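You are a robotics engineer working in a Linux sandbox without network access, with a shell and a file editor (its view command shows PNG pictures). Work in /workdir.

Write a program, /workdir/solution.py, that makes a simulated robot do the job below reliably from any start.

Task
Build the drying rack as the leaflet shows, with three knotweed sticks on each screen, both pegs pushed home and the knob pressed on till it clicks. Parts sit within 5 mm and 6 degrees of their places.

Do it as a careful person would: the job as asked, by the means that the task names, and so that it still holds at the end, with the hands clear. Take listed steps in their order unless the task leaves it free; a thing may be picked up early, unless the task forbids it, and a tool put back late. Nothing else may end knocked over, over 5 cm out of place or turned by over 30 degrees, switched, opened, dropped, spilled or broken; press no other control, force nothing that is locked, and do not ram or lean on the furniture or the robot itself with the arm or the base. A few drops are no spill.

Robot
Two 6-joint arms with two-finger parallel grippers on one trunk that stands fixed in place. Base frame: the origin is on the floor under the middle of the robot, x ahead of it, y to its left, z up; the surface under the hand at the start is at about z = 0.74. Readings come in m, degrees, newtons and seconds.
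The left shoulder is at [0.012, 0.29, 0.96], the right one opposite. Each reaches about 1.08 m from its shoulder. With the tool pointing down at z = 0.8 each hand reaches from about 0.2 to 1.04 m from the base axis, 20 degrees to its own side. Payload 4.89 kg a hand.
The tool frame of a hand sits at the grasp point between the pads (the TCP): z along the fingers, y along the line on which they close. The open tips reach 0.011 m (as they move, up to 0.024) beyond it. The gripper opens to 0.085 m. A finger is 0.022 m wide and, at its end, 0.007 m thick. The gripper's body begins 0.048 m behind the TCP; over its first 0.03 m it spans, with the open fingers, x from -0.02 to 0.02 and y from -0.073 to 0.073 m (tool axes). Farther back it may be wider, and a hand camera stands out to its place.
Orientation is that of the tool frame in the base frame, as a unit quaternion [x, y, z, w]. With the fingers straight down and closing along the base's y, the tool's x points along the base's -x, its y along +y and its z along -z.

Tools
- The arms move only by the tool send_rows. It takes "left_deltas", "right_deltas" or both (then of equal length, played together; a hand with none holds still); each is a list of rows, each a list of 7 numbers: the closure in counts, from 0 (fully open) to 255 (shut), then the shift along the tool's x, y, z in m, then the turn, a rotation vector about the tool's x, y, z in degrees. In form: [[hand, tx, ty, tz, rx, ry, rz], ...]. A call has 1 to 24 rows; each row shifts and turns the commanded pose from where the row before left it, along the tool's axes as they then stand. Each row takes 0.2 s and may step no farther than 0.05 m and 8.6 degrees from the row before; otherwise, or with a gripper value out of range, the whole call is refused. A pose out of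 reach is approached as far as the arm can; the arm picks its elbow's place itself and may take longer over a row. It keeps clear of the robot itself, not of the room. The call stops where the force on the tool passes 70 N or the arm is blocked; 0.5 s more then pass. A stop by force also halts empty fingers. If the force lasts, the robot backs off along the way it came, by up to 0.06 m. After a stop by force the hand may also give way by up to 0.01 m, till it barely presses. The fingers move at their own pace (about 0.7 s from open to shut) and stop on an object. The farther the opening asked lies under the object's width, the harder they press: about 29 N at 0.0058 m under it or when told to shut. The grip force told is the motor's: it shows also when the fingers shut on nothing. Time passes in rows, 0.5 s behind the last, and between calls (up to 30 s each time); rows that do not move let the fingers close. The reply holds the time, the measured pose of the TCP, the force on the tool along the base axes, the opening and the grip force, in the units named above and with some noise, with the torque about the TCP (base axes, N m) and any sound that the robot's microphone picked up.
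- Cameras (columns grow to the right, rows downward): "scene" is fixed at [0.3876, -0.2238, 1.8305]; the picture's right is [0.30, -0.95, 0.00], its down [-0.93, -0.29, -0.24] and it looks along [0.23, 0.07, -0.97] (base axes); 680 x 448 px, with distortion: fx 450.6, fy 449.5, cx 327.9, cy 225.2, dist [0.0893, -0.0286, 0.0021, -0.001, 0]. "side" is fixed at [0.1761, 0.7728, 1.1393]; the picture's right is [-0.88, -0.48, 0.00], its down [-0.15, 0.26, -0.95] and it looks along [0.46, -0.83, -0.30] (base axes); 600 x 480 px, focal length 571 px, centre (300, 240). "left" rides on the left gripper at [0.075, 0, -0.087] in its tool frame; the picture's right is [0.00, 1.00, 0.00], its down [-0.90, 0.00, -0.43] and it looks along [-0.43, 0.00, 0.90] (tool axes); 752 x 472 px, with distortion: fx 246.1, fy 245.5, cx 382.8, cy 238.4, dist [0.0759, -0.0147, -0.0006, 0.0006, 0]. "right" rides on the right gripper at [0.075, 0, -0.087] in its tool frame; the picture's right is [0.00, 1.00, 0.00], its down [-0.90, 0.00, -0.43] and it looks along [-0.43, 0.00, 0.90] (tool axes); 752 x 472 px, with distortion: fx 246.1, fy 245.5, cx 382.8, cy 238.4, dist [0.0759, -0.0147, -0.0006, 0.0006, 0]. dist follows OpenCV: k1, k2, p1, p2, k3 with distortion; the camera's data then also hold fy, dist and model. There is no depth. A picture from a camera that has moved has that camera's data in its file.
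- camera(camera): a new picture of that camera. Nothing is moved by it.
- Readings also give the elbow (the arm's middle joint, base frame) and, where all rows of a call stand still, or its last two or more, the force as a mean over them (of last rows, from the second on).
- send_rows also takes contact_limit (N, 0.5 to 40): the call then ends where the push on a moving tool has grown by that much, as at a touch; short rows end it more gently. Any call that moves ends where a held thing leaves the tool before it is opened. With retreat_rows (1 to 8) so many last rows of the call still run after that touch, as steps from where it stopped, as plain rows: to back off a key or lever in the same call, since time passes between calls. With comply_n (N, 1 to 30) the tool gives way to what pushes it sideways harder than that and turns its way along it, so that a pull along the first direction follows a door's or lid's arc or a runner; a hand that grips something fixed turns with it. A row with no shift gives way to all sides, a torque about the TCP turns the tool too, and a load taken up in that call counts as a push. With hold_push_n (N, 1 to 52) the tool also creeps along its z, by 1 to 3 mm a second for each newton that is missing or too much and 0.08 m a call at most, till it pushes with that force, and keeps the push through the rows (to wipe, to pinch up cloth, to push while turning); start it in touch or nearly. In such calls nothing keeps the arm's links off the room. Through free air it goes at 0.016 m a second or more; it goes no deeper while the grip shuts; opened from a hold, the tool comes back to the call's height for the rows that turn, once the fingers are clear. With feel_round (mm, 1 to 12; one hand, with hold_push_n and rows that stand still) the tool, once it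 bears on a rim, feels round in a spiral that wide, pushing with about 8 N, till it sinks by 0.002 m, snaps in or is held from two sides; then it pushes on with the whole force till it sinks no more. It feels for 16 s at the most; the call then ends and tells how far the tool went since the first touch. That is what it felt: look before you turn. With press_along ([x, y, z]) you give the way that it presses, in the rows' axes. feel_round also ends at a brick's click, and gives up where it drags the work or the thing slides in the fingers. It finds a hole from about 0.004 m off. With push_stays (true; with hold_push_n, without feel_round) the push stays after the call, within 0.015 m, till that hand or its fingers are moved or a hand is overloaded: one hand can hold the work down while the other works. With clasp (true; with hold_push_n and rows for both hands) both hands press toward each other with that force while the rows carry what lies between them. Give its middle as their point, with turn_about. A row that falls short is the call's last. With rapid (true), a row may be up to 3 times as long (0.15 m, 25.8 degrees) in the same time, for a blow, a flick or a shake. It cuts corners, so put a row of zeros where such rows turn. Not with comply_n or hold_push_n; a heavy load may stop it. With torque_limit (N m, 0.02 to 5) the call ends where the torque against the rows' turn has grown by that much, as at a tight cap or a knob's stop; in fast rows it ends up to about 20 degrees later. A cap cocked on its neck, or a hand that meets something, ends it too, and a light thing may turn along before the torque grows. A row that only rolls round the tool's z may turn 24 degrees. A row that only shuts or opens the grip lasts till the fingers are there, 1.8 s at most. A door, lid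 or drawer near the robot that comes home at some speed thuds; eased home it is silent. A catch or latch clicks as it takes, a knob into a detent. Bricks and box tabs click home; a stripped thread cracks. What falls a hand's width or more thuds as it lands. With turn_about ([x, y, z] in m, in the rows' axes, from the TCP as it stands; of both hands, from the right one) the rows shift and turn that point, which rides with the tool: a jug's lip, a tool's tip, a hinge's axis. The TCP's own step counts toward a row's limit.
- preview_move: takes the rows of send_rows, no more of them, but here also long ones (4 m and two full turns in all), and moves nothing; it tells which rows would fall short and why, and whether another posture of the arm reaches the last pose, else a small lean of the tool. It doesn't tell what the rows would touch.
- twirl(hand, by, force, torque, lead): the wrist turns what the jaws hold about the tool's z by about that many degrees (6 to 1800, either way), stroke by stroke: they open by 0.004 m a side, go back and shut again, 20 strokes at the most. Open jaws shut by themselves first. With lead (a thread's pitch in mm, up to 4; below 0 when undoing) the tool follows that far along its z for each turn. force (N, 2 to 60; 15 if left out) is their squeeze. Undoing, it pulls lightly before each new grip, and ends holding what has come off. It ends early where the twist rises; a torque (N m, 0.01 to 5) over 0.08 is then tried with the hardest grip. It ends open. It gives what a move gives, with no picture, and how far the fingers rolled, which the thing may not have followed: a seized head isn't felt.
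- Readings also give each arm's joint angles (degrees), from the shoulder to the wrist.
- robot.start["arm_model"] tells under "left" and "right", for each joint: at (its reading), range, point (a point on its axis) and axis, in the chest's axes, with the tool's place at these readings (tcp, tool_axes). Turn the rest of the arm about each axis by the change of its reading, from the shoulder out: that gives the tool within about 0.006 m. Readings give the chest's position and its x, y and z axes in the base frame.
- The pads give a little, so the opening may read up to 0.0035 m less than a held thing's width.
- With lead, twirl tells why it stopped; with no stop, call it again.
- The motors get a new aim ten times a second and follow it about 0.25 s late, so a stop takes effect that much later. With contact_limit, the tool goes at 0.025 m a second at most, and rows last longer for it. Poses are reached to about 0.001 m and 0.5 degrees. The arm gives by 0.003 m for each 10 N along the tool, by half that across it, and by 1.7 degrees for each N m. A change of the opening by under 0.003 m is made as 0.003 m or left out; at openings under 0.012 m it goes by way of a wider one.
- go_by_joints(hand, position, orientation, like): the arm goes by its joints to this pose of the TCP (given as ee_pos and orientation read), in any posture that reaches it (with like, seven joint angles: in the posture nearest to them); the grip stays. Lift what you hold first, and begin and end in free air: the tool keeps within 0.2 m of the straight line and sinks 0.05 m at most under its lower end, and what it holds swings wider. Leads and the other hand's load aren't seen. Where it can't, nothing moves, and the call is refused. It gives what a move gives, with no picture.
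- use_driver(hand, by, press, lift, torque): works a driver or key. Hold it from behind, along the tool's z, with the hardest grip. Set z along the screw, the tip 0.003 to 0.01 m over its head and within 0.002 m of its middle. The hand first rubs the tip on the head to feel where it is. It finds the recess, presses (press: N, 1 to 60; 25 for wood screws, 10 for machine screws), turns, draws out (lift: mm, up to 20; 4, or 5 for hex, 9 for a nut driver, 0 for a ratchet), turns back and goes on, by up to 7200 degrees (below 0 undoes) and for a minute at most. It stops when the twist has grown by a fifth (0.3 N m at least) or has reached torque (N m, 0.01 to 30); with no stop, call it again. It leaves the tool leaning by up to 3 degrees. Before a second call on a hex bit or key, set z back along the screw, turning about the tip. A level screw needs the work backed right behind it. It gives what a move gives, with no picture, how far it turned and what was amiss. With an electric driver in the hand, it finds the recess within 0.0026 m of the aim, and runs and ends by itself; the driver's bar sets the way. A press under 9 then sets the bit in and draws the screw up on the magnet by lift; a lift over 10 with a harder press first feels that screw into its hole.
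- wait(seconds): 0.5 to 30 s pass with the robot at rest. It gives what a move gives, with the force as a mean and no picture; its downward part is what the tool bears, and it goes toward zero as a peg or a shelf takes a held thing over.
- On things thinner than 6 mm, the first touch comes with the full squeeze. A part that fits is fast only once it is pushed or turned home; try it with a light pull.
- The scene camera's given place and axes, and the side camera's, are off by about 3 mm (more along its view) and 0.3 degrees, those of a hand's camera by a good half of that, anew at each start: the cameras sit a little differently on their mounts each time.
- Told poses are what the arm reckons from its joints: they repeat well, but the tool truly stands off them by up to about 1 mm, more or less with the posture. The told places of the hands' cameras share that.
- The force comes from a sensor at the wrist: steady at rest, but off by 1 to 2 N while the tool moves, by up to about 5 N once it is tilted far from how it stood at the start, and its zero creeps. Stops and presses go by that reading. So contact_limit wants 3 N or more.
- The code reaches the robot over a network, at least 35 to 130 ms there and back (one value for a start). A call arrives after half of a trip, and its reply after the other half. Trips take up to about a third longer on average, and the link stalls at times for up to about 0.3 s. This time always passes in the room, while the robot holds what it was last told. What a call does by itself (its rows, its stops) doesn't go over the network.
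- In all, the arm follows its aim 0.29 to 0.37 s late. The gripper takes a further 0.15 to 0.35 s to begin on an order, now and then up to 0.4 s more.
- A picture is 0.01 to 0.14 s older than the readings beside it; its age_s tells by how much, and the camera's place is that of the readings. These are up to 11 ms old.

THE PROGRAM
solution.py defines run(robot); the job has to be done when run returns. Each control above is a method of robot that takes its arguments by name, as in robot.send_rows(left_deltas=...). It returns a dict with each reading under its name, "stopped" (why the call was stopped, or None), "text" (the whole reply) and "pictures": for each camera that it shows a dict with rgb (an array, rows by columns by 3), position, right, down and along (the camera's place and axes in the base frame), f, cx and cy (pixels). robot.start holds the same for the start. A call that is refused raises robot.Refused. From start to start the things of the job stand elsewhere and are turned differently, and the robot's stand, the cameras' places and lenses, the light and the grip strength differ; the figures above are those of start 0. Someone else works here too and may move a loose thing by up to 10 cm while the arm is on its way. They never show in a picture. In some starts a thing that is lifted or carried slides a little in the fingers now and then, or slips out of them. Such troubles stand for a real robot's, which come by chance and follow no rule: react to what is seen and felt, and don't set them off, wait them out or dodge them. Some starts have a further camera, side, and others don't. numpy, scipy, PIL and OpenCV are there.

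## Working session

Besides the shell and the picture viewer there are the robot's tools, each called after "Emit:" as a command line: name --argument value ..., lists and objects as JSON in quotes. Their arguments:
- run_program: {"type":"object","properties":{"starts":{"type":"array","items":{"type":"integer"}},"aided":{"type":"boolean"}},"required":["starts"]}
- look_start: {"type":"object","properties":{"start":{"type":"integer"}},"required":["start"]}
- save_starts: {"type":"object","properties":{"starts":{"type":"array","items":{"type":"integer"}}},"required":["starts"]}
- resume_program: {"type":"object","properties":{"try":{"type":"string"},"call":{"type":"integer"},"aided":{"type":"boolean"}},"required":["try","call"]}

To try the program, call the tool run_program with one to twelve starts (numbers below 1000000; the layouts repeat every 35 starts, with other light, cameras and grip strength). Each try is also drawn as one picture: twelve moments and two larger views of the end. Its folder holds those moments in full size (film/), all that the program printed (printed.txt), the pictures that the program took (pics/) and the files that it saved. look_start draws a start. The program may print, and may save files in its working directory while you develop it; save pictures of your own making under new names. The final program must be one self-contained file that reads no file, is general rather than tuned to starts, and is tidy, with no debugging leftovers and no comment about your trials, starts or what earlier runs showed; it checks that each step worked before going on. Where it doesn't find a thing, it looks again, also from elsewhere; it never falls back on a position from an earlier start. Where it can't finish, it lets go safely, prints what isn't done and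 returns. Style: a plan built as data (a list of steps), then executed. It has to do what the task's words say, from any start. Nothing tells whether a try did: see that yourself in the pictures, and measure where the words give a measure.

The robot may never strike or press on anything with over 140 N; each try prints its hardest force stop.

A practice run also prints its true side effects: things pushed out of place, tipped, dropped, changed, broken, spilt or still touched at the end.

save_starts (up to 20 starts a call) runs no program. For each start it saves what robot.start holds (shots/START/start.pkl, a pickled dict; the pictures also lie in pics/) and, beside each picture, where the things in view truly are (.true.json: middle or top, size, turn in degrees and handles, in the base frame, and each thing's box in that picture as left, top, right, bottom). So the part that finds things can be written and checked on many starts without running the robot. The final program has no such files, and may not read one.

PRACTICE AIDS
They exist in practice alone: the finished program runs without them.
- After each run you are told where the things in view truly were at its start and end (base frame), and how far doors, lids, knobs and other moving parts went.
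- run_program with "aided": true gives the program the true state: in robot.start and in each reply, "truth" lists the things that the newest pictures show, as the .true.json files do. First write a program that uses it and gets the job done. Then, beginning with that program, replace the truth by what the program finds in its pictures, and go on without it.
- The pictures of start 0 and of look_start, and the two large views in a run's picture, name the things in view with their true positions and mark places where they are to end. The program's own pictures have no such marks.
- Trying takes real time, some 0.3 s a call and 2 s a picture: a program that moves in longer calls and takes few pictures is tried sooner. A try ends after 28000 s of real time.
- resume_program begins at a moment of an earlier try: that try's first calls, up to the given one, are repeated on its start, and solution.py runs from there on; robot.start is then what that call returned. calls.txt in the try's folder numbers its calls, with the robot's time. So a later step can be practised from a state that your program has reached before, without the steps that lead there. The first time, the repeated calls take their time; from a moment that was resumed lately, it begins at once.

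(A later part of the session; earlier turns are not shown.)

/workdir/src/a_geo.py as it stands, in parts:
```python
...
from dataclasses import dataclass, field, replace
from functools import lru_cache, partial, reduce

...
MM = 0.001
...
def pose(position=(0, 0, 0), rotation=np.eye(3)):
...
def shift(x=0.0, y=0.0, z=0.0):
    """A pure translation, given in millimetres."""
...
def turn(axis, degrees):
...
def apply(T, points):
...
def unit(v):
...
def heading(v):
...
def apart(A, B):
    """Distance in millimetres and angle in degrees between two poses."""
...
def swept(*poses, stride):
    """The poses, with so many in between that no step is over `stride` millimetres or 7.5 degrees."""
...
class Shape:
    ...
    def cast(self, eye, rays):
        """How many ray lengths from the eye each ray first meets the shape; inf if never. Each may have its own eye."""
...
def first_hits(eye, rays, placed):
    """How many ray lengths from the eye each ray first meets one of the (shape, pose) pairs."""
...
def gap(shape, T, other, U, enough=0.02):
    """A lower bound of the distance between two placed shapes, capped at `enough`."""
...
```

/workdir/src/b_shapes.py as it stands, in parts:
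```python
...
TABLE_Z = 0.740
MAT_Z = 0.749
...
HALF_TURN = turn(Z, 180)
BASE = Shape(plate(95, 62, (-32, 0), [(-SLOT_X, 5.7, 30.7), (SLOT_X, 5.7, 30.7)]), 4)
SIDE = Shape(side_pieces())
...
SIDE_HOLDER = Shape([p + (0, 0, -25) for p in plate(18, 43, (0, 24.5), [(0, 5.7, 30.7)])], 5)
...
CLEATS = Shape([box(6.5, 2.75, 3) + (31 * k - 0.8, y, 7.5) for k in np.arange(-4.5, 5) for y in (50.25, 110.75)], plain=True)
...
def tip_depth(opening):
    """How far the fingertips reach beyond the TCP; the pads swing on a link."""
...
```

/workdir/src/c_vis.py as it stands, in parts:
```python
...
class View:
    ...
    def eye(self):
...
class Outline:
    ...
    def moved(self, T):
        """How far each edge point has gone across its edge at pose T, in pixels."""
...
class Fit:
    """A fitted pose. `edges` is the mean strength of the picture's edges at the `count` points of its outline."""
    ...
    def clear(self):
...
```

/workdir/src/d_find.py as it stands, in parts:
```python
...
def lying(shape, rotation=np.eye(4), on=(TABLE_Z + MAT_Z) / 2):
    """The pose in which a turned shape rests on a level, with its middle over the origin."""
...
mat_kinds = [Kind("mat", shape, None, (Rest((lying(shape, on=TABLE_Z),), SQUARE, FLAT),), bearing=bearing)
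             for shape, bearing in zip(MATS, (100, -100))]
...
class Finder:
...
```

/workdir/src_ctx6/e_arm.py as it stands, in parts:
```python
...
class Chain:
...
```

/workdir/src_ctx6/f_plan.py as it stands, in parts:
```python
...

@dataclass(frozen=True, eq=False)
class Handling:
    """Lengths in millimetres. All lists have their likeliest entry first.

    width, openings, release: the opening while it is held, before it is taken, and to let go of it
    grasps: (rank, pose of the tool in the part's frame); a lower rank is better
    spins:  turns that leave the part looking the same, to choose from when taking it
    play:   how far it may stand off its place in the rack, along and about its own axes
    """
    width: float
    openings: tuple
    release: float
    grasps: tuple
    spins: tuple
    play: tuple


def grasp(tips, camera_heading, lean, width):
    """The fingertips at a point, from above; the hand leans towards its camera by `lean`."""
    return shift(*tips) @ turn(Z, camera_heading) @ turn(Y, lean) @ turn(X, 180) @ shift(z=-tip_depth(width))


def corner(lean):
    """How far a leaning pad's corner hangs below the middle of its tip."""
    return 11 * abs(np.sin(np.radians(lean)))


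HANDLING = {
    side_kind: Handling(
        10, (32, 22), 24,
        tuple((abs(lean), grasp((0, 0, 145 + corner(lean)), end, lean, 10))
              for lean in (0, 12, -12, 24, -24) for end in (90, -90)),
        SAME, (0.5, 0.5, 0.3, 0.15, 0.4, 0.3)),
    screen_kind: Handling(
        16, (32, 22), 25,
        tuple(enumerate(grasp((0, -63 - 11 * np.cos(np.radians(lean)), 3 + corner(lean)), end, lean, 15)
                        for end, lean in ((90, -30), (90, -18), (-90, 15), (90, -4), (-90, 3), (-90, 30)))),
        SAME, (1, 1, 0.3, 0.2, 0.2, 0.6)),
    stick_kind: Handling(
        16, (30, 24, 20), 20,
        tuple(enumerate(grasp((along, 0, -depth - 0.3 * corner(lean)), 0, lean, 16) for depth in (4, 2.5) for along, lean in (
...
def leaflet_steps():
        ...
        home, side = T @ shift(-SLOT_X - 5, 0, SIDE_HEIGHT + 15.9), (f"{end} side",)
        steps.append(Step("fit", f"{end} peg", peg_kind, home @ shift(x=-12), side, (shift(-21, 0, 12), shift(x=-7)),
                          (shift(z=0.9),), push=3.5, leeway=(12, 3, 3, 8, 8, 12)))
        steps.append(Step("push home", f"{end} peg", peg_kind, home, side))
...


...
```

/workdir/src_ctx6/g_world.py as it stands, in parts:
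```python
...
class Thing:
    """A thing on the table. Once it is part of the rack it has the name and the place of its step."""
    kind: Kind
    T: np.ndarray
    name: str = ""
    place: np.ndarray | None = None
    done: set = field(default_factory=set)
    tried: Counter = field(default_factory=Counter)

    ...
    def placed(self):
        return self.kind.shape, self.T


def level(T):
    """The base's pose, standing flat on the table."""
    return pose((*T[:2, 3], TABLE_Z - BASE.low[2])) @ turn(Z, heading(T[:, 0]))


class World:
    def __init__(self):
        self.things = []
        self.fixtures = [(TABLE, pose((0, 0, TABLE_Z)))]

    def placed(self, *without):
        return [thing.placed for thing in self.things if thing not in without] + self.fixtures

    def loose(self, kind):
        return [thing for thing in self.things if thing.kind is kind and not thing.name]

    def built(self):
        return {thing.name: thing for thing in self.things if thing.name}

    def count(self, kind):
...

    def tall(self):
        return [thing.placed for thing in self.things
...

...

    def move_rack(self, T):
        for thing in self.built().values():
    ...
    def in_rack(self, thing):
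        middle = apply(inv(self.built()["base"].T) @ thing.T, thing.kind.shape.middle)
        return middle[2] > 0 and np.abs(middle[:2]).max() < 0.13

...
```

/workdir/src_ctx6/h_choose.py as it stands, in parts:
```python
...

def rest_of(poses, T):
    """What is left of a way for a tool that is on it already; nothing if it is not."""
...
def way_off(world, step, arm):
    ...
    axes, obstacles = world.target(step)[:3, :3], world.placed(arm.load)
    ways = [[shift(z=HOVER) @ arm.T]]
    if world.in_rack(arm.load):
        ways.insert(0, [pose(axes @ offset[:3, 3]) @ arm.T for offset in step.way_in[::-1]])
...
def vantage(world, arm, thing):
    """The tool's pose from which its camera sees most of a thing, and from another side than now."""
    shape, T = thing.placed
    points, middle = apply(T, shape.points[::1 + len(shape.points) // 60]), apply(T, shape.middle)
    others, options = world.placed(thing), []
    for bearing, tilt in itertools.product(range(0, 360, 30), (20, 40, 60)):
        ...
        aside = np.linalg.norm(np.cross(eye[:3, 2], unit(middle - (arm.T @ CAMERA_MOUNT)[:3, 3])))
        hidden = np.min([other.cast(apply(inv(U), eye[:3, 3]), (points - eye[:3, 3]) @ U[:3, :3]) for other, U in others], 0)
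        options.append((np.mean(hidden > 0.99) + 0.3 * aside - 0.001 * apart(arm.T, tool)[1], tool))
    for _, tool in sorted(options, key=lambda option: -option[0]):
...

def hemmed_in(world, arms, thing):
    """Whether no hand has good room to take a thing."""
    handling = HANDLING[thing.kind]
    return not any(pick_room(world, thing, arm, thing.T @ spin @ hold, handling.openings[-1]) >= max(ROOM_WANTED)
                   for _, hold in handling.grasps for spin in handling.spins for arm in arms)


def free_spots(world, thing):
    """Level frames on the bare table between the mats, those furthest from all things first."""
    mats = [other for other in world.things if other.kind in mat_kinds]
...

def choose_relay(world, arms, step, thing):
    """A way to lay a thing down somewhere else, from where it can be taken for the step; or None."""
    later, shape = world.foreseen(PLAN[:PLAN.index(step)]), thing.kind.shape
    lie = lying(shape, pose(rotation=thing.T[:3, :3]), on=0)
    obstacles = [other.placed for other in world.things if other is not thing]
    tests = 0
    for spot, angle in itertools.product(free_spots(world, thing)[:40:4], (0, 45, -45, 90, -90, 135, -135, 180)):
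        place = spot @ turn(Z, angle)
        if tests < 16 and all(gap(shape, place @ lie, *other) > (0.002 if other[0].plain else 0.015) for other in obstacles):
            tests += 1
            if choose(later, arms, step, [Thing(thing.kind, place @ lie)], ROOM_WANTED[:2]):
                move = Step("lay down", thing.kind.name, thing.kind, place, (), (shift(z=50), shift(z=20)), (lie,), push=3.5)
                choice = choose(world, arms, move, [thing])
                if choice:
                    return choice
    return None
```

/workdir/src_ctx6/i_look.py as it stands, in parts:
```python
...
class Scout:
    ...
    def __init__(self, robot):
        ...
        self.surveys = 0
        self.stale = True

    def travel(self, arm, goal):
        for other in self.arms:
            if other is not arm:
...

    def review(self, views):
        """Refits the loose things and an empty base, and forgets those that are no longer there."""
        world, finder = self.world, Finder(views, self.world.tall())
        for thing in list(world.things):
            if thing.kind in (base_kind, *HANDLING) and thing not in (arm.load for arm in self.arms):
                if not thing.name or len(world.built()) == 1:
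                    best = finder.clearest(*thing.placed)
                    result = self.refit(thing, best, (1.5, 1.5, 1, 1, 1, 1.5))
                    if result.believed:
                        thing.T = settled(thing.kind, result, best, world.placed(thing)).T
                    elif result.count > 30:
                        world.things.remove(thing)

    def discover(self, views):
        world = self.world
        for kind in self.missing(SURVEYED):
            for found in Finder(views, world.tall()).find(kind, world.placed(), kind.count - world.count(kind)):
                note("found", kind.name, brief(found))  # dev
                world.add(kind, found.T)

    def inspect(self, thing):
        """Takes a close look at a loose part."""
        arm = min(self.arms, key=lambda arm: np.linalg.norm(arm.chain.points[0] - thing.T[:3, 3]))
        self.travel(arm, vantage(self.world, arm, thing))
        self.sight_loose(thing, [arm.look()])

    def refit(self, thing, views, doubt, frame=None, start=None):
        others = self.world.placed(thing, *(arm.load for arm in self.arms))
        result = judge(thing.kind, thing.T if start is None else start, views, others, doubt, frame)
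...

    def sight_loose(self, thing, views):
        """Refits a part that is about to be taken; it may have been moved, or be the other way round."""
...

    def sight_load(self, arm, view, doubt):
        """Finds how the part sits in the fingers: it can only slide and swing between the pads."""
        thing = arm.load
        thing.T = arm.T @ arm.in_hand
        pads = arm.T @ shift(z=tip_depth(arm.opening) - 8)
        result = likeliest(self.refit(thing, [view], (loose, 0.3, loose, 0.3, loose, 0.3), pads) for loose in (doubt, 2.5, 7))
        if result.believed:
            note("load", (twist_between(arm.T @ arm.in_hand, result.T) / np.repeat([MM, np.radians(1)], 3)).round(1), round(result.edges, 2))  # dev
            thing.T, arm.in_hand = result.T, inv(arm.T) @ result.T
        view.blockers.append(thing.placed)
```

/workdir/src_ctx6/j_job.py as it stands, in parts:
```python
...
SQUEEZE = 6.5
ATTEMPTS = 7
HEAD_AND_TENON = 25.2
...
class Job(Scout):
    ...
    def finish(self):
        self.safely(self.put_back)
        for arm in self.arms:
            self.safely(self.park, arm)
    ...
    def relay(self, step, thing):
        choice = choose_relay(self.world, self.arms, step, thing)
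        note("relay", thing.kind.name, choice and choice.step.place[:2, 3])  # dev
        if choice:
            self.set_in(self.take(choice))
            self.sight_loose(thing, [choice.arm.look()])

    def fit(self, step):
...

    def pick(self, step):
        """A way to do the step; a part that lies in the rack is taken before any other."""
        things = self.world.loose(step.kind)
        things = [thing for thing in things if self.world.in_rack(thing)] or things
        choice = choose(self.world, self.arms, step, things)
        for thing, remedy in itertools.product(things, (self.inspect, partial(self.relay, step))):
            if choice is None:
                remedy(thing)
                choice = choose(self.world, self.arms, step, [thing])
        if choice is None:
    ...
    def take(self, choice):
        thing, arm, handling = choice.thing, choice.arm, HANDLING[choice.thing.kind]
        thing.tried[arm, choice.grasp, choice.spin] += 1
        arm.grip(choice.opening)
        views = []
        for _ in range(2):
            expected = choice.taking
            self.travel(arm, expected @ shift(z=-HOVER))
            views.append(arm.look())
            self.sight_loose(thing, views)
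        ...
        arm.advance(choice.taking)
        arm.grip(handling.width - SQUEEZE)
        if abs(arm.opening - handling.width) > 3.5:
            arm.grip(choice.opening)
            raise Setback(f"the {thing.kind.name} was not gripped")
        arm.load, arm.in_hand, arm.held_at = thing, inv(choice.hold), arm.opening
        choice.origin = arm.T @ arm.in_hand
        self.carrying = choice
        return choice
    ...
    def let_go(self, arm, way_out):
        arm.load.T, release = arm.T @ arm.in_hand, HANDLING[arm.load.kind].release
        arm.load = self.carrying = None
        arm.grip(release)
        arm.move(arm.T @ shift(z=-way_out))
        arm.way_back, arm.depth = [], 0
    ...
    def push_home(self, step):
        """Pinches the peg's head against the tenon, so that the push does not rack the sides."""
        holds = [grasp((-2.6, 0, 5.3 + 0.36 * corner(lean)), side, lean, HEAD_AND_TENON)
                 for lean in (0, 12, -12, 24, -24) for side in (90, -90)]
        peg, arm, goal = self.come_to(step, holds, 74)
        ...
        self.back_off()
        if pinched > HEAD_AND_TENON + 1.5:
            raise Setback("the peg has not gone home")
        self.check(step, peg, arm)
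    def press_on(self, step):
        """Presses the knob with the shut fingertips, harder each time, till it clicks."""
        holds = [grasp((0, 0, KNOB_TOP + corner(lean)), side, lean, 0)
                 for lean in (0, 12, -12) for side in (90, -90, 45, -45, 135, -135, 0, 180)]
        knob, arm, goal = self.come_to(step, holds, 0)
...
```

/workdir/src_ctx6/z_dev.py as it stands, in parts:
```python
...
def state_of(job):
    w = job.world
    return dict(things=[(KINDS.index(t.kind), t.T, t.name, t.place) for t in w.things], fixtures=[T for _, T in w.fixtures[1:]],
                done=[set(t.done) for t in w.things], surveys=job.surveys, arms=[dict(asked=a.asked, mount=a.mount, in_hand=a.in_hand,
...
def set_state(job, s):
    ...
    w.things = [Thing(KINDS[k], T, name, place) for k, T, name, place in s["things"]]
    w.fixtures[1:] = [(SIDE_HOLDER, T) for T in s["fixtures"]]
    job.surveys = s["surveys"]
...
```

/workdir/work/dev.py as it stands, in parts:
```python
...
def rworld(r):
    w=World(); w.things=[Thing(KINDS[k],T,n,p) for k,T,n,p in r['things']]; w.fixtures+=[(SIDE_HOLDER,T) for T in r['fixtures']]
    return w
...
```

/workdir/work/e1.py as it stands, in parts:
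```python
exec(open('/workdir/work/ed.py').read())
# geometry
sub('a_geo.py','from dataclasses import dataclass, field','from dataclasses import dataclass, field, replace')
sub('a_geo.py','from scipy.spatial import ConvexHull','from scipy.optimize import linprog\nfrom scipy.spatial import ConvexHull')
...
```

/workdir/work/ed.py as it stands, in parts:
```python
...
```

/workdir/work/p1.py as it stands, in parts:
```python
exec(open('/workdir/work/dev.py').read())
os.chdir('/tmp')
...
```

```bash
cd /workdir; cat > work/e2.py <<'E'
exec(open('/workdir/work/ed.py').read())
cut('f_plan.py','@dataclass(frozen=True, eq=False)\nclass Handling','@dataclass(frozen=True, eq=False)\nclass Step','''@dataclass(frozen=True, eq=False)
class Grasp:
    """From above, with the fingertips at `tips` in the part's frame, and `width` between the pads, in millimetres.

    The hand's camera points to `camera`; the hand leans that way by `lean`, and then goes on by `depth`.
    """
    tips: tuple
    camera: float
    lean: float
    width: float
    depth: float = 0.0

    @cached_property
    def hold(self):
        """The tool's pose in the part's frame."""
        direction = turn(Z, self.camera) @ turn(Y, self.lean) @ turn(X, 180)
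        return shift(*self.tips) @ direction @ shift(z=self.depth - tip_depth(self.width))


def corner(lean):
    """How far a leaning pad's corner hangs below the middle of its tip."""
    return 11 * abs(np.sin(np.radians(lean)))


@dataclass(frozen=True, eq=False)
class Handling:
    """Lengths in millimetres. All lists have their likeliest entry first.

    slack:   how much wider than the part the fingers may come to it
    release: how much wider they open to let go
    grasps:  groups of equally good grasps; the last ones set a part right that has fallen over
    spins:   turns that leave the part looking the same, to choose from when taking it
    play:    how far it may stand off its place in the rack, along and about its own axes
    """
    slack: tuple
    release: float
    grasps: list
    spins: tuple
    play: tuple


SIGNS = (1, -1)
HANDLING = {
    side_kind: Handling(
        (22, 12), 14,
        [[Grasp((0, 0, 145 + corner(lean)), 90 * way, lean * way * side, 10) for way in SIGNS for side in SIGNS[:1 + (lean > 0)]]
         for lean in (0, 12, 24)]
        + [[Grasp((face * (corner(90 - lean) - bite), 0, 151), 90 - 90 * way, lean * way * face, 24) for way in SIGNS for face in SIGNS]
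           for bite in (8, 3.5) for lean in (55, 45, 65)],
        SAME, (0.5, 0.5, 0.3, 0.15, 0.4, 0.3)),
    screen_kind: Handling(
        (16, 6), 9,
        [[Grasp((0, -63 - corner(90 - lean), 3 + corner(lean)), camera, lean, 16)]
         for camera, lean in ((90, -30), (90, -18), (-90, 15), (90, -4), (-90, 3), (-90, 30))],
        SAME, (1, 1, 0.3, 0.2, 0.2, 0.6)),
    stick_kind: Handling(
        (14, 8, 4), 4,
        [[Grasp((along, 0, -depth - 0.3 * corner(lean)), 0, lean, 16)] for depth in (4, 2.5)
         for along, lean in ((15, 0), (2, 0), (36, 0), (-20, 0), (12, -12), (0, 15), (12, -25), (0, 28))],
        tuple(turn(X, roll) @ end for roll in (0, 8, -8) for end in EITHER_WAY), (2, 0.7, 0.5, 0.1, 0.5, 0.5)),
    rail_kind: Handling(
        (16, 8), 10,
        [[Grasp((along, 0, height + corner(lean)), 0, lean, 44)]
         for lean, height in ((0, 2.5), (0, 6), (15, 2.5), (-15, 2.5)) for along in (0, 25, -25)],
        EITHER_WAY, (1.5, 0.8, 0.3, 0.2, 0.2, 0.5)),
    peg_kind: Handling(
        (15, 7), 8,
        [[Grasp((along, 0, height + corner(lean)), camera, lean, 13)] for height in (-1.7, 9) for camera, lean in (
            (180, 10), (180, 0), (180, -12), (180, 25), (0, 0), (0, 15), (0, -15), (180, -25), (0, 28), (0, -28))
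         for along in (-8, -3)]
        + [[Grasp((along, 2.4 * face, height), 90 * way, lean * way * face, width) for way in SIGNS for face in SIGNS]
           for along, height, lean, width in ((-7.6, 7.5, 45, 15.2), (5.5, 4, 135, 41.4))],
        SAME, (1, 0.5, 0.3, 1, 1, 2)),
    knob_kind: Handling(
        (16, 7), 10,
        [[Grasp((0, 0, 18), 0, lean, 27.6, depth)]
         for depth in (6, 0) for lean in (15, 0, -15, -82, 48, -68, -96, 60, -52, 36, -38, -135)],
        tuple(turn(Z, angle) for angle in (180, 0, 168, 192, 90, -90, 45, -45, 135, -135)), (0.5, 0.5, 1, 1, 1, 0.1)),
}


''')
sub('a_geo.py','from functools import lru_cache','from functools import cached_property, lru_cache')
sub('f_plan.py','home @ shift(x=-12), side, (shift(-21, 0, 12), shift(x=-7)),','home @ shift(x=-10), side, (shift(-23, 0, 12), shift(x=-9)),')
sub('f_plan.py','leeway=(12, 3, 3, 8, 8, 12)','leeway=(6, 3, 3, 8, 8, 12)')

# world
sub('g_world.py','    tried: Counter = field(default_factory=Counter)','    tried: list = field(default_factory=list)')
sub('g_world.py','''    """A thing on the table. Once it is part of the rack it has the name and the place of its step."""''',
'''    """A thing on the table. Once it is part of the rack it has the name and the place of its step.

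    done:  the actions that it has been through
    tried: the ways in which it has been taken from where it lies
    """''')
sub('g_world.py','''        return self.kind.shape, self.T

''','''        return self.kind.shape, self.T

    @property
    def middle(self):
        return apply(self.T, self.kind.shape.middle)

    @property
    def raised(self):
        """Whether it lies in the rack or on top of another thing."""
        return apply(self.T, self.kind.shape.skeleton)[:, 2].min() > MAT_Z + 4 * MM

    @property
    def toppled(self):
        return self.kind is side_kind and self.T[2, 2] < 0.9

    def seen_at(self, T):
        """What is known of a loose thing or an empty base no longer holds once it has been moved."""
        if np.linalg.norm(apply(T, self.kind.shape.middle) - self.middle) > 0.01:
            self.tried, self.done = [], set()
        self.T = level(T) if self.kind is base_kind else T

''')
cut('g_world.py','def level(T):','class World','''def level(T):
    """The base's pose, standing flat on the table; its front is the side that faces the robot."""
    facing = np.eye(4) if T[:2, 1] @ (1, -0.6) > 0 else HALF_TURN
    return pose((*T[:2, 3], TABLE_Z - BASE.low[2])) @ turn(Z, heading(T[:, 0])) @ facing


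''')
cut('g_world.py','    def tall(self):','    def move_rack(','''    def tall(self, *without):
        return [thing.placed for thing in self.things if thing not in without
                and (thing.kind in (side_kind, leaflet_kind) or thing.name not in ("", "base"))]

    def holders(self):
        return [T for shape, T in self.fixtures if shape is SIDE_HOLDER]

    def rises(self):
        """How far above the table a dropped part may have come to rest, in millimetres."""
        shelves = [thing for thing in self.built().values() if thing.kind in (screen_kind, rail_kind)]
        return [14, 28, *((shelf.T[2, 3] - TABLE_Z) / MM + 5 for shelf in shelves[::-1][:2])]

    def add(self, kind, T):
        """A side that stands up has its holder under it, and one of the mats bears the cleats for the sticks."""
        thing = Thing(kind, T)
        if kind is side_kind and not thing.toppled and all(apart(T, U)[0] > 20 for U in self.holders()):
            self.fixtures.append((SIDE_HOLDER, T))
        if kind is mat_kinds[1]:
            self.fixtures.append((CLEATS, T))
        if kind is base_kind:
            thing.name, thing.place, thing.T = "base", np.eye(4), level(T)
        self.things.append(thing)

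''')
sub('g_world.py','''        middle = apply(inv(self.built()["base"].T) @ thing.T, thing.kind.shape.middle)
''','''        middle = apply(inv(self.built()["base"].T), thing.middle)
''')

# choose
cut('h_choose.py','@dataclass\nclass Choice','def rest_of(','''@dataclass
class Choice:
    """One way to do a step. `origin` is where the part goes if it has to be put back."""
    step: Step
    thing: Thing
    arm: Arm
    grasp: Grasp
    spin: int
    opening: float
    seat: np.ndarray
    origin: np.ndarray | None = None

    @property
    def taking(self):
        return self.thing.T @ HANDLING[self.thing.kind].spins[self.spin] @ self.grasp.hold


def way(world, step, seat, in_hand):
    """The tool's poses on a part's way in, down to its seat."""
    target = world.target(step)
    return [target @ offset @ seat @ inv(in_hand) for offset in (*step.way_in, np.eye(4))]


def lifting(thing, T):
    """The tool's poses as it lifts a thing that it has taken at T; a toppled side is first stood up on its foot."""
    poses = [T]
    if thing.toppled:
        foot, axis = pose(apply(thing.T, SIDE.low * Z)), unit(np.cross(thing.T[:3, 2], Z))
        angles = np.linspace(0, np.degrees(np.arccos(thing.T[2, 2])), 13)
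        poses += [shift(z=5) @ foot @ turn(axis, angle) @ inv(foot) @ T for angle in angles]
    return [*poses[1:], shift(z=HOVER) @ poses[-1]]


def seat_room(world, step, arm, seat, in_hand, width, things):
    poses = way(world, step, seat, in_hand)
    poses = [*swept(*poses, stride=25)[::-1], *swept(poses[-1], poses[-1] @ shift(z=-step.way_out), stride=25)]
    return room(arm, poses, width + HANDLING[step.kind].release, world.placed(*things))


def pick_room(world, thing, arm, T, opening):
    return room(arm, [*swept(T, T @ shift(z=-HOVER), stride=17), *lifting(thing, T)], opening, world.placed(thing))


def choose(world, arms, step, things, rooms=ROOM_WANTED):
    """The handiest of the best grasps that have room both where a part lies and where it is to go; or None.

    A group of grasps that has been tried twice goes to the back of the queue.
    """
    handling, target = HANDLING[step.kind], world.target(step)
    alone = things if len(things) == 1 else ()
    tried = [earlier for thing in things for earlier in thing.tried]
    repeats = [sum(earlier.grasp in group for earlier in tried) for group in handling.grasps]
    habits = Counter((earlier.arm, earlier.spin) for earlier in tried)

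    @lru_cache(maxsize=None)
    def setting(arm, grasp, s):
        return seat_room(world, step, arm, step.seats[s], inv(grasp.hold), grasp.width, alone)

    @lru_cache(maxsize=None)
    def taking(thing, arm, grasp, p, opening):
        return pick_room(world, thing, arm, thing.T @ handling.spins[p] @ grasp.hold, opening)

    @lru_cache(maxsize=None)
    def options(rank):
        found = []
        for grasp, arm in itertools.product(handling.grasps[rank], arms):
            picks = [(thing, p, arm.chain.solve(thing.T @ spin @ grasp.hold))
                     for thing in things for p, spin in enumerate(handling.spins)]
            picks = [pick for pick in picks if pick[2] is not None]
            for s, seat in enumerate(step.seats if picks else ()):
                last = arm.chain.solve(target @ seat @ grasp.hold)
                found += [(arm.effort(first, last) + 3 * (s // 2) + p // 2 + 5 * habits[arm, p], thing, arm, grasp, p, s)
                          for thing, p, first in picks if last is not None]
        return sorted(found, key=lambda option: option[0])

    queue = itertools.product(range(len(repeats)), rooms)
    for rank, wanted in sorted(queue, key=lambda pair: repeats[pair[0]] // 2 + 1.5 * (pair[1] < 0)):
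        for _, thing, arm, grasp, p, s in options(rank):
            for opening in (grasp.width + slack for slack in handling.slack[-(repeats[rank] % 2):]):
                if taking(thing, arm, grasp, p, opening) >= wanted and setting(arm, grasp, s) >= wanted:
                    note("choice", arm.name, "wanted", wanted, "rank", rank, grasp.camera, grasp.lean, "spin", p, "opening", opening, "seat", s)  # dev
                    return Choice(step, thing, arm, grasp, p, opening, step.seats[s])
    return None


def best_seat(world, choice):
    """The seat, with the part the same way round, that has most room for it as it really sits in the fingers."""
    step, arm = choice.step, choice.arm
    seats = [choice.seat, *(seat for seat in step.seats if apart(seat, choice.seat)[1] < 30)]
    rooms = []
    for seat in seats:
        rooms.append(seat_room(world, step, arm, seat, arm.in_hand, choice.grasp.width, [arm.load]))
        if rooms[-1] > 0:
            break
    if max(rooms) < NO_ROOM:
        raise Setback(f"the {step.kind.name} sits badly in the fingers")
    return seats[int(np.argmax(rooms))]


''')
sub('h_choose.py','    ways = [[shift(z=HOVER) @ arm.T]]\n','    ways = [lifting(arm.load, arm.T)]\n')
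sub('h_choose.py','''        hidden = np.min([other.cast(apply(inv(U), eye[:3, 3]), (points - eye[:3, 3]) @ U[:3, :3]) for other, U in others], 0)
        options.append((np.mean(hidden > 0.99) + 0.3''','''        seen = first_hits(eye[:3, 3], points - eye[:3, 3], others) > 0.99
        options.append((seen.mean() + 0.3''')
sub('h_choose.py','''    shape, T = thing.placed
    points, middle = apply(T, shape.points[::1 + len(shape.points) // 60]), apply(T, shape.middle)
''','''    shape, middle = thing.kind.shape, thing.middle
    points = apply(thing.T, shape.points[::1 + len(shape.points) // 60])
''')
cut('h_choose.py','def hemmed_in(','def free_spots(','''def hemmed_in(world, arms, thing):
    """Whether no hand has good room to take a thing."""
    handling = HANDLING[thing.kind]
    rooms = (pick_room(world, thing, arm, thing.T @ spin @ grasp.hold, grasp.width + handling.slack[-1])
             for group in handling.grasps for grasp in group for spin in handling.spins for arm in arms)
    return not any(spare >= max(ROOM_WANTED) for spare in rooms)


''')
cut('h_choose.py','def choose_relay(',None,'''def choose_relay(world, arms, step, thing):
    """A way to lay a thing down somewhere else, from where it can be taken for the step; or None.

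    It is laid the usual way up, or at least more nearly so than now.
    """
    later, shape = world.foreseen(PLAN[:PLAN.index(step)]), thing.kind.shape
    usual, *lies = (lying(shape, pose(rotation=T[:3, :3]), on=0) for rest in thing.kind.rests if not rest.fixed for T in rest.poses)
    lies = [usual, *(lie for lie in lies if thing.T[2, :3] @ usual[2, :3] + 0.5 < lie[2, :3] @ usual[2, :3] < 0.5)]
    obstacles = [other.placed for other in world.things if other is not thing]
    places = (spot @ turn(Z, angle) for spot in free_spots(world, thing)[:40:4] for angle in (0, 45, -45, 90, -90, 135, -135, 180))
    places = (place for place in places
              if all(gap(shape, place @ usual, *other) > (0.002 if other[0].plain else 0.015) for other in obstacles))
    for place in itertools.islice(places, 16):
        for lie in lies if choose(later, arms, step, [Thing(thing.kind, place @ usual)], ROOM_WANTED[:2]) else ():
            move = Step("lay down", thing.kind.name, thing.kind, place, (), (shift(z=50), shift(z=20)), (lie,), push=3.5)
            choice = choose(world, arms, move, [thing])
            if choice:
                return choice
    return None
''')

# look
sub('i_look.py','''        self.stale = True

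    def travel(''','''        self.stale = True
        self.refuted = {kind: [] for kind in SURVEYED}

    def travel(''')
cut('i_look.py','    def review(','    def inspect(','''    def review(self, views):
        """Refits the rack and the loose parts, and forgets those that are no longer there."""
        world, finder = self.world, Finder(views, self.world.tall())
        if len(world.built()) > 1:
            self.find_rack(finder.clearest(*world.built()["base"].placed))
        for thing in list(world.things):
            if thing.kind in (base_kind, *HANDLING) and thing not in (arm.load for arm in self.arms):
                if not thing.name or len(world.built()) == 1:
                    result = self.locate(thing, finder.clearest(*thing.placed))
                    if not result.believed and result.count > 30:
                        world.things.remove(thing)

    def discover(self, views):
        """Searches for what is missing; a part that has been missed before may have fallen over or onto something."""
        world = self.world
        for kind in self.missing(SURVEYED):
            searches = [[rest for rest in kind.rests if not rest.fallen]]
            if self.surveys > 1 and kind in HANDLING:
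                searches.append([rest for rest in kind.rests if rest.fallen])
                searches += [[rest.raised(rise) for rest in kind.rests if not rest.fixed] for rise in world.rises()]
            finder = Finder(views, world.tall())
            for rests in searches:
                wanted = kind.count - world.count(kind)
                for found in finder.find(kind, rests, world.placed(), wanted, self.refuted[kind]) if wanted else ():
                    note("found", kind.name, brief(found))  # dev
                    world.add(kind, found.T)

''')
cut('i_look.py','    def sight_loose(','    def sight_load(','''    def locate(self, thing, views):
        """Refits a loose thing; it may be the other way round, or have been moved to somewhere near."""
        kind, middle, others = thing.kind, pose(thing.middle), self.world.placed(thing)
        result = likeliest([self.refit(thing, views, (2.5, 2.5, 2, 1.5, 1.5, 3)),
                            self.refit(thing, views, (8, 8, 2, 3, 3, 8)),
                            self.refit(thing, views, (5, 5, 2, 1.5, 1.5, 3), start=middle @ HALF_TURN @ inv(middle) @ thing.T)])
        if not result.clear or len(thing.tried) > 2:
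            finder = Finder(views, self.world.tall(thing), middle[:2, 3] + [[-0.2], [0.2]])
            near = finder.find(kind, [rest for rest in kind.rests if rest.fallen == thing.toppled], others, 1, self.refuted[kind])
            note("near", [brief(found) for found in near])  # dev
            result = likeliest([result, *near])
        if result.believed:
            if apart(result.T, thing.T)[1] > 90 and kind in (stick_kind, rail_kind):
                result.T = result.T @ HALF_TURN
            thing.seen_at(settled(kind, result, views, others).T)
            note("settled", brief(Fit(thing.T), result.T))  # dev
        return result

    def sight_loose(self, thing, views):
        if not self.locate(thing, views).believed:
            self.refuted[thing.kind].append(thing.middle)
            self.lose(thing)
            raise Setback(f"the {thing.kind.name} is not where it was")

    def fit_rack(self, views, doubt, offset=np.eye(4), ignored=()):
        """Fits the rack's frame as one body that stands level on the table; gives the base's pose."""
        self.world.move_rack(level(self.world.built()["base"].T))
        frame = [thing for thing in self.world.things if thing.name and thing.kind in (side_kind, rail_kind)]
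        frame.insert(0, self.world.built()["base"])
        others = self.world.placed(*frame, *ignored)
        result = fit([(thing.kind.shape, offset @ thing.T) for thing in frame], views, others, doubt)
        note("rack", brief(result, frame[0].T))  # dev
        return result

    def find_rack(self, views):
        for x, y in sorted(itertools.product(range(-90, 91, 30), repeat=2), key=np.linalg.norm):
            result = self.fit_rack(views, (8, 8, 0.4, 0.1, 0.1, 4), shift(x, y))
            if result.edges > 0.36:
                return self.world.move_rack(level(result.T))

    def sight_rack(self, view, hosts, *ignored):
        """Refits the rack as a whole, then the parts that are to take the next one."""
        built = self.world.built()
        result = self.fit_rack([view], (2, 2, 0.4, 0.1, 0.1, 1), ignored=ignored)
        if result.count > 50 and result.edges > (0.25 if len(built) > 1 else 0.38):
            self.world.move_rack(level(result.T))
        elif result.count > 100:
            self.stale = True
            raise Setback("the rack is not where it was")
        for host in (built[name] for name in hosts if name != "base"):
            result = self.refit(host, [view], HANDLING[host.kind].play, host.T)
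            if result.believed:
                host.T = result.T

''')
cut('i_look.py','    def sight_load(','        if result.believed:\n            note("load"','''    def sight_load(self, arm, view, doubt):
        """Finds how the part sits in the fingers: it can swing between the pads, and slide the way its weight pulls."""
        thing = arm.load
        thing.T = arm.T @ arm.in_hand
        pads = arm.T @ shift(z=tip_depth(arm.opening) - 8) @ turn(Y, heading(-arm.T[2, [2, 0]]))
        across = thing.kind.shape.radius / MM / 25
        result = likeliest(self.refit(thing, [view], (min(loose, across), 0.3, loose, 0.3, loose, 0.3), pads)
                           for loose in (doubt, 2.5, 7))
''')

# job
sub('j_job.py','ATTEMPTS = 7','ATTEMPTS = 10')
sub('j_job.py','''        self.safely(self.put_back)
        for arm''','''        for _ in range(2):
            self.safely(self.put_back)
            self.safely(self.back_off)
        for arm''')
sub('j_job.py','''        choice = choose_relay(self.world, self.arms, step, thing)
''','''        choice = thing.kind is not side_kind and choose_relay(self.world, self.arms, step, thing)
''')
sub('j_job.py','''            self.set_in(self.take(choice))
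''','''            self.set_in(self.take(choice))
            thing.tried.clear()
''')
cut('j_job.py','    def pick(','        for thing, remedy in','''    def pick(self, step):
        """A way to do the step: with a part that lies on something, else with one that has given least trouble."""
        things = self.world.loose(step.kind)
        things = [thing for thing in things if thing.raised] or things
        if all(len(thing.tried) >= 4 for thing in things) and len(things[0].tried) == 4:
            self.relay(step, things[0])
        groups = ([thing for thing in things if len(thing.tried) == count] for count in range(2 * ATTEMPTS))
        choice = next(filter(None, (choose(self.world, self.arms, step, group) for group in groups if group)), None)
''')
sub('j_job.py','''        thing, arm, handling = choice.thing, choice.arm, HANDLING[choice.thing.kind]
        thing.tried[arm, choice.grasp, choice.spin] += 1
''','''        thing, arm, width = choice.thing, choice.arm, choice.grasp.width
        thing.tried.append(choice)
''')
sub('j_job.py','''        arm.grip(handling.width - SQUEEZE)
        if abs(arm.opening - handling.width) > 3.5:''','''        arm.grip(width - SQUEEZE)
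        if abs(arm.opening - width) > 3.5:''')
sub('j_job.py','''inv(choice.hold), arm.opening
        choice.origin = arm.T @ arm.in_hand
''','''inv(choice.grasp.hold), arm.opening
        choice.origin = arm.T @ arm.in_hand
        if thing.toppled:
            empty = [T for T in self.world.holders() if all(apart(T, other.T)[0] > 20 for other in self.world.loose(side_kind))]
            choice.origin = next(iter(empty), choice.origin)
''')
sub('j_job.py','''        arm.load.T, release = arm.T @ arm.in_hand, HANDLING[arm.load.kind].release
        arm.load = self.carrying = None
        arm.grip(release)
''','''        arm.load.T, opening = arm.T @ arm.in_hand, self.carrying.grasp.width + HANDLING[arm.load.kind].release
        arm.load = self.carrying = None
        arm.grip(opening)
''')
sub('j_job.py','''holds = [grasp((-2.6, 0, 5.3 + 0.36 * corner(lean)), side, lean, HEAD_AND_TENON)
''','''holds = [Grasp((-2.6, 0, 5.3 + 0.36 * corner(lean)), side, lean, HEAD_AND_TENON).hold
''')
sub('j_job.py','''holds = [grasp((0, 0, KNOB_TOP + corner(lean)), side, lean, 0)
''','''holds = [Grasp((0, 0, KNOB_TOP + corner(lean)), side, lean, 0).hold
''')
sub('j_job.py','''        if pinched > HEAD_AND_TENON + 1.5:
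            raise''','''        if abs(pinched - HEAD_AND_TENON) > 1.5:
            if self.setbacks[step] % 2 or pinched < HEAD_AND_TENON:
                peg.name, peg.done = "", set()
            raise''')
# dev
sub('z_dev.py','fixtures=[T for _, T in w.fixtures[1:]]','fixtures=w.holders()')
sub('z_dev.py','''    w.fixtures[1:] = [(SIDE_HOLDER, T) for T in s["fixtures"]]''','''    w.fixtures[1:] = [(SIDE_HOLDER, T) for T in s["fixtures"]] + [(CLEATS, t.T) for t in w.things if t.kind is mat_kinds[1]]''')
sub('/workdir/work/dev.py',"w.fixtures+=[(SIDE_HOLDER,T) for T in r['fixtures']]","w.fixtures+=[(SIDE_HOLDER,T) for T in r['fixtures']]+[(CLEATS,t.T) for t in w.things if t.kind is mat_kinds[1]]")
E
python work/e2.py; python work/build.py; cat work/p1.py work/both.sh; grep -h pinched runs/02[467]*/log.txt | awk '{print $3}' | sort -n | tr '\n' ' '
```

```text
built 2104 lines dev
exec(open('/workdir/work/dev.py').read())
os.chdir('/tmp')
def note(*a): LOG.append(a)
def teleport(arm,T):
    q=arm.chain.solve(T); r=dict(arm.reply); full=np.array(r[f'{arm.name}_joint angles'],float); full[arm.chain.used]=np.degrees(q)
    r[f'{arm.name}_joint angles']=full; r[f'{arm.name}_ee_pos']=T[:3,3]; r[f'{arm.name}_orientation']=Rotation.from_matrix(T[:3,:3]).as_quat(); arm.reply=r
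def opening(arm,w): arm.reply=dict(arm.reply); arm.reply[f'{arm.name}_grip_width']=w/1000
def dump(job,s,tag,**k): pickle.dump(dict(state_of(job),start=pickle.load(open(f'/workdir/work/lay/{s}.pkl','rb'))['start'],**k),open(f'/tmp/{tag}.pkl','wb'))
def play(c):
    t=c.thing; step=c.step; l=LOG[-1]; out.append(f"{c.arm.name[0]}{c.grasp}"+{1.4:'',0.3:'~',-1.0:'!'}[l[3]])
    try:
        for a in job.arms:
            if a is not c.arm:
                goal=PARKING[a.name]; who=a
                if apart(a.T,goal)[0]>20: route(a,goal,w.placed())
                teleport(a,goal)
        who=c.arm; opening(c.arm,c.opening); goal=c.taking@shift(z=-HOVER); route(c.arm,goal,w.placed()); teleport(c.arm,shift(z=HOVER)@c.taking)
        opening(c.arm,HANDLING[step.kind].width); c.arm.load,c.arm.in_hand=t,inv(c.hold); W=way(w,step,c.seat,c.arm.in_hand); goal=W[0]
        route(c.arm,W[0],w.placed(t)); teleport(c.arm,W[-1]@shift(z=-step.way_out))
    except Setback as e: out.append(f'[ROUTE {c.arm.load is not None}]'); dump(job,s,f'route_{s}',goal=goal,T=who.T,who=who.name,opening=who.opening)
    c.arm.load=None; t.T=w.target(step)@(c.seat if step.action!='fit' else np.eye(4))
def relay(step,t):
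    t1=time.time(); c=choose_relay(w,job.arms,step,t); out.append(f'<relay {t.kind.name} {time.time()-t1:.0f}s'+('' if c else ' NONE'))
    if c: play(c)
    out.append('>')
def route(*a):
    if next(routes(*a),None) is None: raise Setback("x")
for s in map(int,sys.argv[1:]):
    job=job_at(f'/workdir/work/lay/{s}.pkl'); w=job.world; out=[]; t0=time.time(); LOG=[]
    for t in w.loose(stick_kind):
        if any(gap(STICK,t.T,m.kind.shape,m.T)<-2*MM for m in w.things if m.kind in mat_kinds) and abs(t.T[2,3]-0.748)<0.002: t.T=shift(z=9)@t.T
    for a in job.arms: teleport(a,PARKING[a.name])
    finished=w.foreseen(PLAN)
    for kind,last in {l.kind:l for l in PLAN if l.action=='fit'}.items():
        for t in w.loose(kind) if kind is not side_kind else ():
            if hemmed_in(finished,job.arms,t) and not hemmed_in(w.foreseen([]),job.arms,t): relay(last,t)
    out.append('|')
    for step in PLAN:
        if step.action=='push home': w.built()[step.name].T=w.target(step); w.built()[step.name].place=step.place
        if step.action!='fit': continue
        things=w.loose(step.kind)
        c=choose(w,job.arms,step,things) if things else None
        for t in things:
            if c is None: relay(step,t); c=choose(w,job.arms,step,[t])
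        if c is None:
            if things: dump(job,s,f'no_{s}_{step.name.replace(" ","_")}')
            out.append(f"[{'NO' if things else 'unseen'} {step.name[:12]}]"); t=things[0] if things else Thing(step.kind,np.eye(4))
            if not things: w.things.append(t)
        else: t=c.thing; play(c)
        t.T=w.target(step); t.name,t.place=step.name,step.place
    print(s,' '.join(out),f'{time.time()-t0:.0f}s',flush=True)
#!/bin/bash
# both.sh script [layouts...] : runs on two cores
export OMP_NUM_THREADS=1 OPENBLAS_NUM_THREADS=1; sc=$1; shift; L=(${@:-$(seq 0 34)}); n=$(( (${#L[@]}+1)/2 ))
(python /workdir/work/$sc ${L[@]:0:$n} > /tmp/a.txt 2>&1 & python /workdir/work/$sc ${L[@]:$n} > /tmp/b.txt 2>&1; wait); cat /tmp/a.txt /tmp/b.txt | cut -c1-${W:-200}
20.400000000000002 25.6 25.8 25.8 25.9 25.9 25.9 25.9 25.9 25.9 26.0 26.0 26.0 26.0 26.0 26.0 26.0 26.0 26.0 26.0 26.0 26.0 26.0 26.0 26.0 26.0 26.0 26.0 26.0 26.0 26.0 26.0 26.0 26.0 26.0 26.1 26.1 
```

```bash
cd /workdir; cat > work/e3.py <<'E'
exec(open('/workdir/work/ed.py').read())
cut('g_world.py','def level(T):','class World','''def level(T):
    """The base's pose, standing flat on the table."""
    return pose((*T[:2, 3], TABLE_Z - BASE.low[2])) @ turn(Z, heading(T[:, 0]))


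def facing(T):
    """The pose of an empty base, with the long side that is nearer the robot as its front."""
    return level(T if T[:2, 1] @ (1, -0.6) > 0 else T @ HALF_TURN)


''')
sub('g_world.py','self.T = level(T) if self.kind','self.T = facing(T) if self.kind')
sub('g_world.py','np.eye(4), level(T)','np.eye(4), facing(T)')
p='/workdir/work/p1.py'
sub(p,'{c.grasp}"','{l[5]}"')
sub(p,'HANDLING[step.kind].width','c.grasp.width'); sub(p,'inv(c.hold)','inv(c.grasp.hold)')
E
python work/e3.py; work/both.sh p1.py
```

```text
Still running in the background as job /tmp/bash_jobs.1000/6c0e132bc808 (pid 7345).
```

```bash
cat /tmp/bash_jobs.1000/6c0e132bc808/stdout | cut -c1-150; cat /tmp/bash_jobs.1000/6c0e132bc808/stderr | tail; cd /workdir; timeout 550 work/both.sh f9.py 027_start145 027_start173 027_start155 026_start154 027_start147 026_start109 026_start111 027_start171 024_start119 027_start152
```

```text
0 | r0 r0 r0 r0 r0~ r0 r0 r0 r0 r0 r0 r0~ r0~ l0 r0 l0 r1 l15 44s
1 | r0 r0 r0 r0 r0~ r0 r0 r0 r0 r0 l1 r0 r0 [unseen back stick o] r0 l4 r20 r3 37s
2 | r0 [unseen second side] r0 r0 r0~ r0 l0 l0 l0 r0 r0 r0 r0~ [unseen back stick o] r0 l0 l0 l19 39s
3 | r0 r0 r0 r0 r0~ r0 r0 l0 l0 l0 l0 l0 l0 l0 r0 r0~ l3~ l0 40s
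4 | r0 r0 r0 r0 r0~ r0 r0 r0 r0 r0~ l0 l0~ r0 r8! r0~ l0 l22~ l15~ 42s
5 | r0 r0 r0 r0 r0~ r0 l0 r0 r0 r0 l0 l0~ l0~ l0 r0 r0 r20~ r3 39s
6 | r0 r0 r0 r0 r0~ r0 l0 r0 r0 r0 r0 r0 r0 r0 r0 l0 <relay peg 0s l6 > r0 l3 36s
7 | r0 r0 l0 r0 r0~ r0 l0 l0 l0 l0 r1 r0 r1 r1 r0 r0 r0 l3 31s
8 | r0 r0 l2 l0 l0~ r0 l2 r0 r0 r0 l2 l0~ r0~ r0 r0 l4 l0 l3 34s
9 | r0 r0 r0 r0 r0~ r0 r0 r0 r0 r0~ l0 r0~ r0~ r0 r0 l0 l0 l3 38s
10 | r0 r0 r0 r0 r0~ r0 r0 l0 l0 l0 r0 l0 l0 l0~ l0 l0 r0 l15 41s
11 | r0 r0 r0 r0 r0~ r0 r0 r0 r0 r0 l0 l0 l0 l0 r0 l0 r0 r3 30s
12 | r0 r0 r0 r0 r0~ r0 r0 r0 r0 r0 l0 l0 l0 l0 r0 l0 l16 l4 34s
13 | r0 r0 r0 r0 r0~ r0 r0 r0 r0 r0 r3 r0 r0 r0 r0 l0 r4 r3 40s
14 <relay stick 0s r0 > | r1 r0 r0 r0 r0~ r0 l0 l0 l0 l0 l2 l0 l0 l0 r0 l0 l16 l0 38s
15 <relay stick 0s r0 > | r0 r0 r0 r0 r0~ r0 l0 r0 r0 r0 r0~ r0 r0~ r0 r0 l0 l0 l4 36s
16 | r0 r0 l0 l0 l0~ r0 l0 r0 r0 r0 [unseen top screen] r0~ r0 r0 r0 r16 l6 l4 34s
17 <relay stick 0s r0 > | r0 r0 l0 l0 r0~ r0 l0 l0 r0 r0 l2 r0 r0 r0 r0 r0 r8 r0 33s
18 | r0 r0 r0 r0 r0~ r0 r0 r0 r0~ r0 r0 r0 r0 r2 r0 r0 l0 l0 37s
19 | r0 r0 l0 r0 r0~ r0 l0 r0 r0 r0 l0 r0~ r0~ r0 r0 l0 r0 l16~ 38s
20 | r0 r0 r0 r0 r0~ r0 r0 r0 r0 r0 r0 r0~ r0 r0~ r0 l0 r0 <relay knob 7s l6 > l3 50s
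21 | r0 r0 r0 r0 r0~ r0 l0 r0 r0 r0 r0 r0 r0~ r0 r0 r8 r0 l4 35s
22 | r0 r0 l1 l0 l0~ r0 l2 r0 r0 r0 l3 r0 r0 r0 r0 r0 l0 l0 36s
23 | r0 r0 r0 r0 r0~ r0 r0 r0 r0 r0 r0 r0 r0 r0 r0 r0 r0 r3 33s
24 | r0 r0 l0 l0 l0~ r0 l0 r0 r0 r0 l1 r0 r0 r0~ r0 r0 r2 r4 34s
25 <relay screen 0s NONE > | r0 r0 l0 l0 l0~ r0 l2 r0 r0 r0 l3~ r0 r0 r2 r0 r2 l0 l4 35s
26 | r0 r0 r0 r0 r0~ r0 r0 r0 r0 r0 r0 r0 r0~ r0 r0 r0 r2 r0 36s
27 | r0 r0 r0 r0 r0~ r0 r0 r0 r0 r0 l0 r0 r0 r0 r0 l0 r0 r3 38s
28 <relay screen 0s NONE > | r0 r0 r0 r0 r0~ r0 r3 r0 r0 r0 <relay screen 1s NONE > [NO top screen] l0 l0 r0~ r0 r0 r0 r3 38s
29 | r0 r0 r0 r0 r0~ r0 r0 r0 r0 r0 r0 r0 r0 r8~ r0 r0 r0~ l4 44s
30 | r0 r0 r0 r0 r0~ r0 r0 r0 r0 r0 l0 l0~ l0~ r0 r0 r0 r4 r0 38s
31 <relay stick 0s r0 > | r0 r0 l0 l0 l0~ r0 l0 r0 r0 r0~ l0 r0 r0~ r0 r0 r0 r2~ r0 36s
32 | r0 r0 r0 r0 r0~ r0 r0 r0 r0 r0 r0 l0 l0~ l0 r0 r0 r0 r0 37s
33 | r0 r0 r0 r0 r0~ r0 r0 r0 r0 r0 r0 r0~ r0 r0~ r0 r1~ l16~ r3 40s
34 | r0 r0 l0 l0 l0~ l0 l0 r0 r0 r0~ r0 r0 r2 l2 r0 l0 r20~ l4 43s
027_start145 cpu 28 missing [] 
027_start173 cpu 28 missing []  screen [450.1  48.5 746. ] d2.7; stick [ 683.1 -400.7  753.2] d3.3; stick [ 540.5 -355.7  756.8] d2.0; knob [432.3 138.5 760.7] d5.1; peg [454.4 192.5 750.7] d3.0; peg 
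027_start155 cpu 30 missing [] 
026_start154 cpu 27 missing ['knob holder']  mat [ 691.9 -297.1  745. ] d1.7; stick [717.  -84.7 747.7] d5.1; stick [ 910.1 -327.7  747.8] d2.5;
027_start147 cpu 28 missing [] 
026_start109 cpu 29 missing []  stick [ 782.2 -204.3  757.2] d2.7;
026_start111 cpu 29 missing []  screen [560.7  73.  748.4] d1.8; peg [911.9 183.6 743.8] d4.4;
027_start171 cpu 28 missing ['knob holder'] 
024_start119 cpu 28 missing ['knob holder']  side [ 774.8 -395.   774.5] d7.3;
027_start152 cpu 29 missing []  knob [582.3 435.1 752.8] d1.7;
```

```bash
cd /workdir; cat > work/f10.py <<'E'
exec(open('/workdir/work/dev.py').read())
note=lambda *a:None
import re
for run in sys.argv[1:]:
    A=records(run); first=int(re.search(r'\[(\d+)\] found',open(f'/workdir/runs/{run}/log.txt').read()).group(1))
    st=pickle.load(open(f'/workdir/runs/{run}/state_0.pkl','rb')); job=Job(FakeRobot(st['start']))
    later=A[min(c for c in A if c>first)]
    V=[]
    for c in sorted(A):
        if c<=first: A[c]['arms']=later['arms']; V.append(rview(A[c]))
    job.discover(V); old=rworld(later)
    pickle.dump(dict(state_of(job),start=st['start']),open(f'/tmp/disc_{run}.pkl','wb'))
    s=''
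    for th in job.world.things:
        c=[o for o in old.things if o.kind is th.kind]
        o=min(c,key=lambda o:np.linalg.norm(o.middle-th.middle),default=th)
        tilt=lambda t:round(float(np.degrees(np.arccos(min(1,t.T[2,2])))),1)
        if np.linalg.norm(o.middle-th.middle)>0.0015 or abs(tilt(o)-tilt(th))>1.5: print(run[4:],th.kind.name,(th.middle*1000).round(1),tilt(th),'old',(o.middle*1000).round(1),tilt(o))
E
timeout 550 work/both.sh f10.py 027_start173 026_start154 026_start109 026_start111; python - <<'E'
exec(open('/workdir/work/dev.py').read())
for s in (33,14,4,6):
    print(s,[(t['name'][:5],*(np.array(t['centre'])*1000).round().astype(int).tolist()) for t in truth(s) if any(k in t['name'] for k in ('peg','screen','knob'))or 'stick' in t['name'] and abs(t['centre'][2]-0.757)>0.0012])
E
```

```text
start173 screen [438.3  48.  757. ] 0.1 old [438.6  46.1 758.8] 0.1
start173 stick [ 683.1 -400.7  753.2] 6.6 old [ 682.7 -401.6  756.3] 0.1
start173 stick [ 540.5 -355.7  756.8] 0.1 old [ 540.3 -353.7  756.8] 0.0
start173 knob [430.3 130.1 761. ] 88.4 old [429.  133.7 764.4] 96.0
start173 peg [459.9 192.2 755.5] 0.1 old [459.6 194.2 757.7] 0.0
start173 peg [421.7 259.9 756.2] 0.2 old [421.8 262.9 757.2] 0.0
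start154 mat [ 691.9 -297.1  745. ] 0.2 old [ 692.3 -295.8  744. ] 0.1
start154 stick [ 562.3 -225.6  757.7] 2.3 old [ 562.1 -225.9  756.9] 0.1
start154 stick [717.  -84.7 747.7] 2.7 old [717.5 -85.5 742.7] 2.9
start154 stick [ 910.1 -327.7  747.8] 2.9 old [ 912.6 -327.9  747.9] 0.1
start109 stick [ 782.2 -204.3  757.2] 0.1 old [ 784.8 -204.7  756.6] 0.1
start109 knob [540.3 318.4 762.8] 88.6 old [540.4 318.  764.2] 96.2
start111 screen [552.7  63.  758.3] 6.0 old [553.   63.7 759.9] 0.8
start111 knob [587.2 370.3 762.5] 88.8 old [586.9 370.  763.9] 96.2
start111 peg [916.9 181.4 748.7] 0.0 old [919.4 184.2 746.3] 90.0
33 [('peele', 341, -341, 748), ('peele', 682, -399, 754), ('slatt', 438, 47, 760), ('slatt', 585, 53, 760), ('slatt', 579, 206, 760)]
14 [('peele', 635, -121, 748), ('peele', 718, -85, 748), ('peele', 912, -327, 748), ('slatt', 593, 34, 751), ('slatt', 805, 207, 760), ('slatt', 804, 360, 760)]
4 [('peele', 612, -96, 748), ('peele', 823, -271, 748), ('peele', 966, -272, 748), ('slatt', 548, 169, 760), ('slatt', 730, 200, 760), ('slatt', 730, 353, 760)]
6 [('peele', 495, -182, 748), ('slatt', 553, 63, 759), ('slatt', 730, 150, 760), ('slatt', 730, 303, 760)]
```

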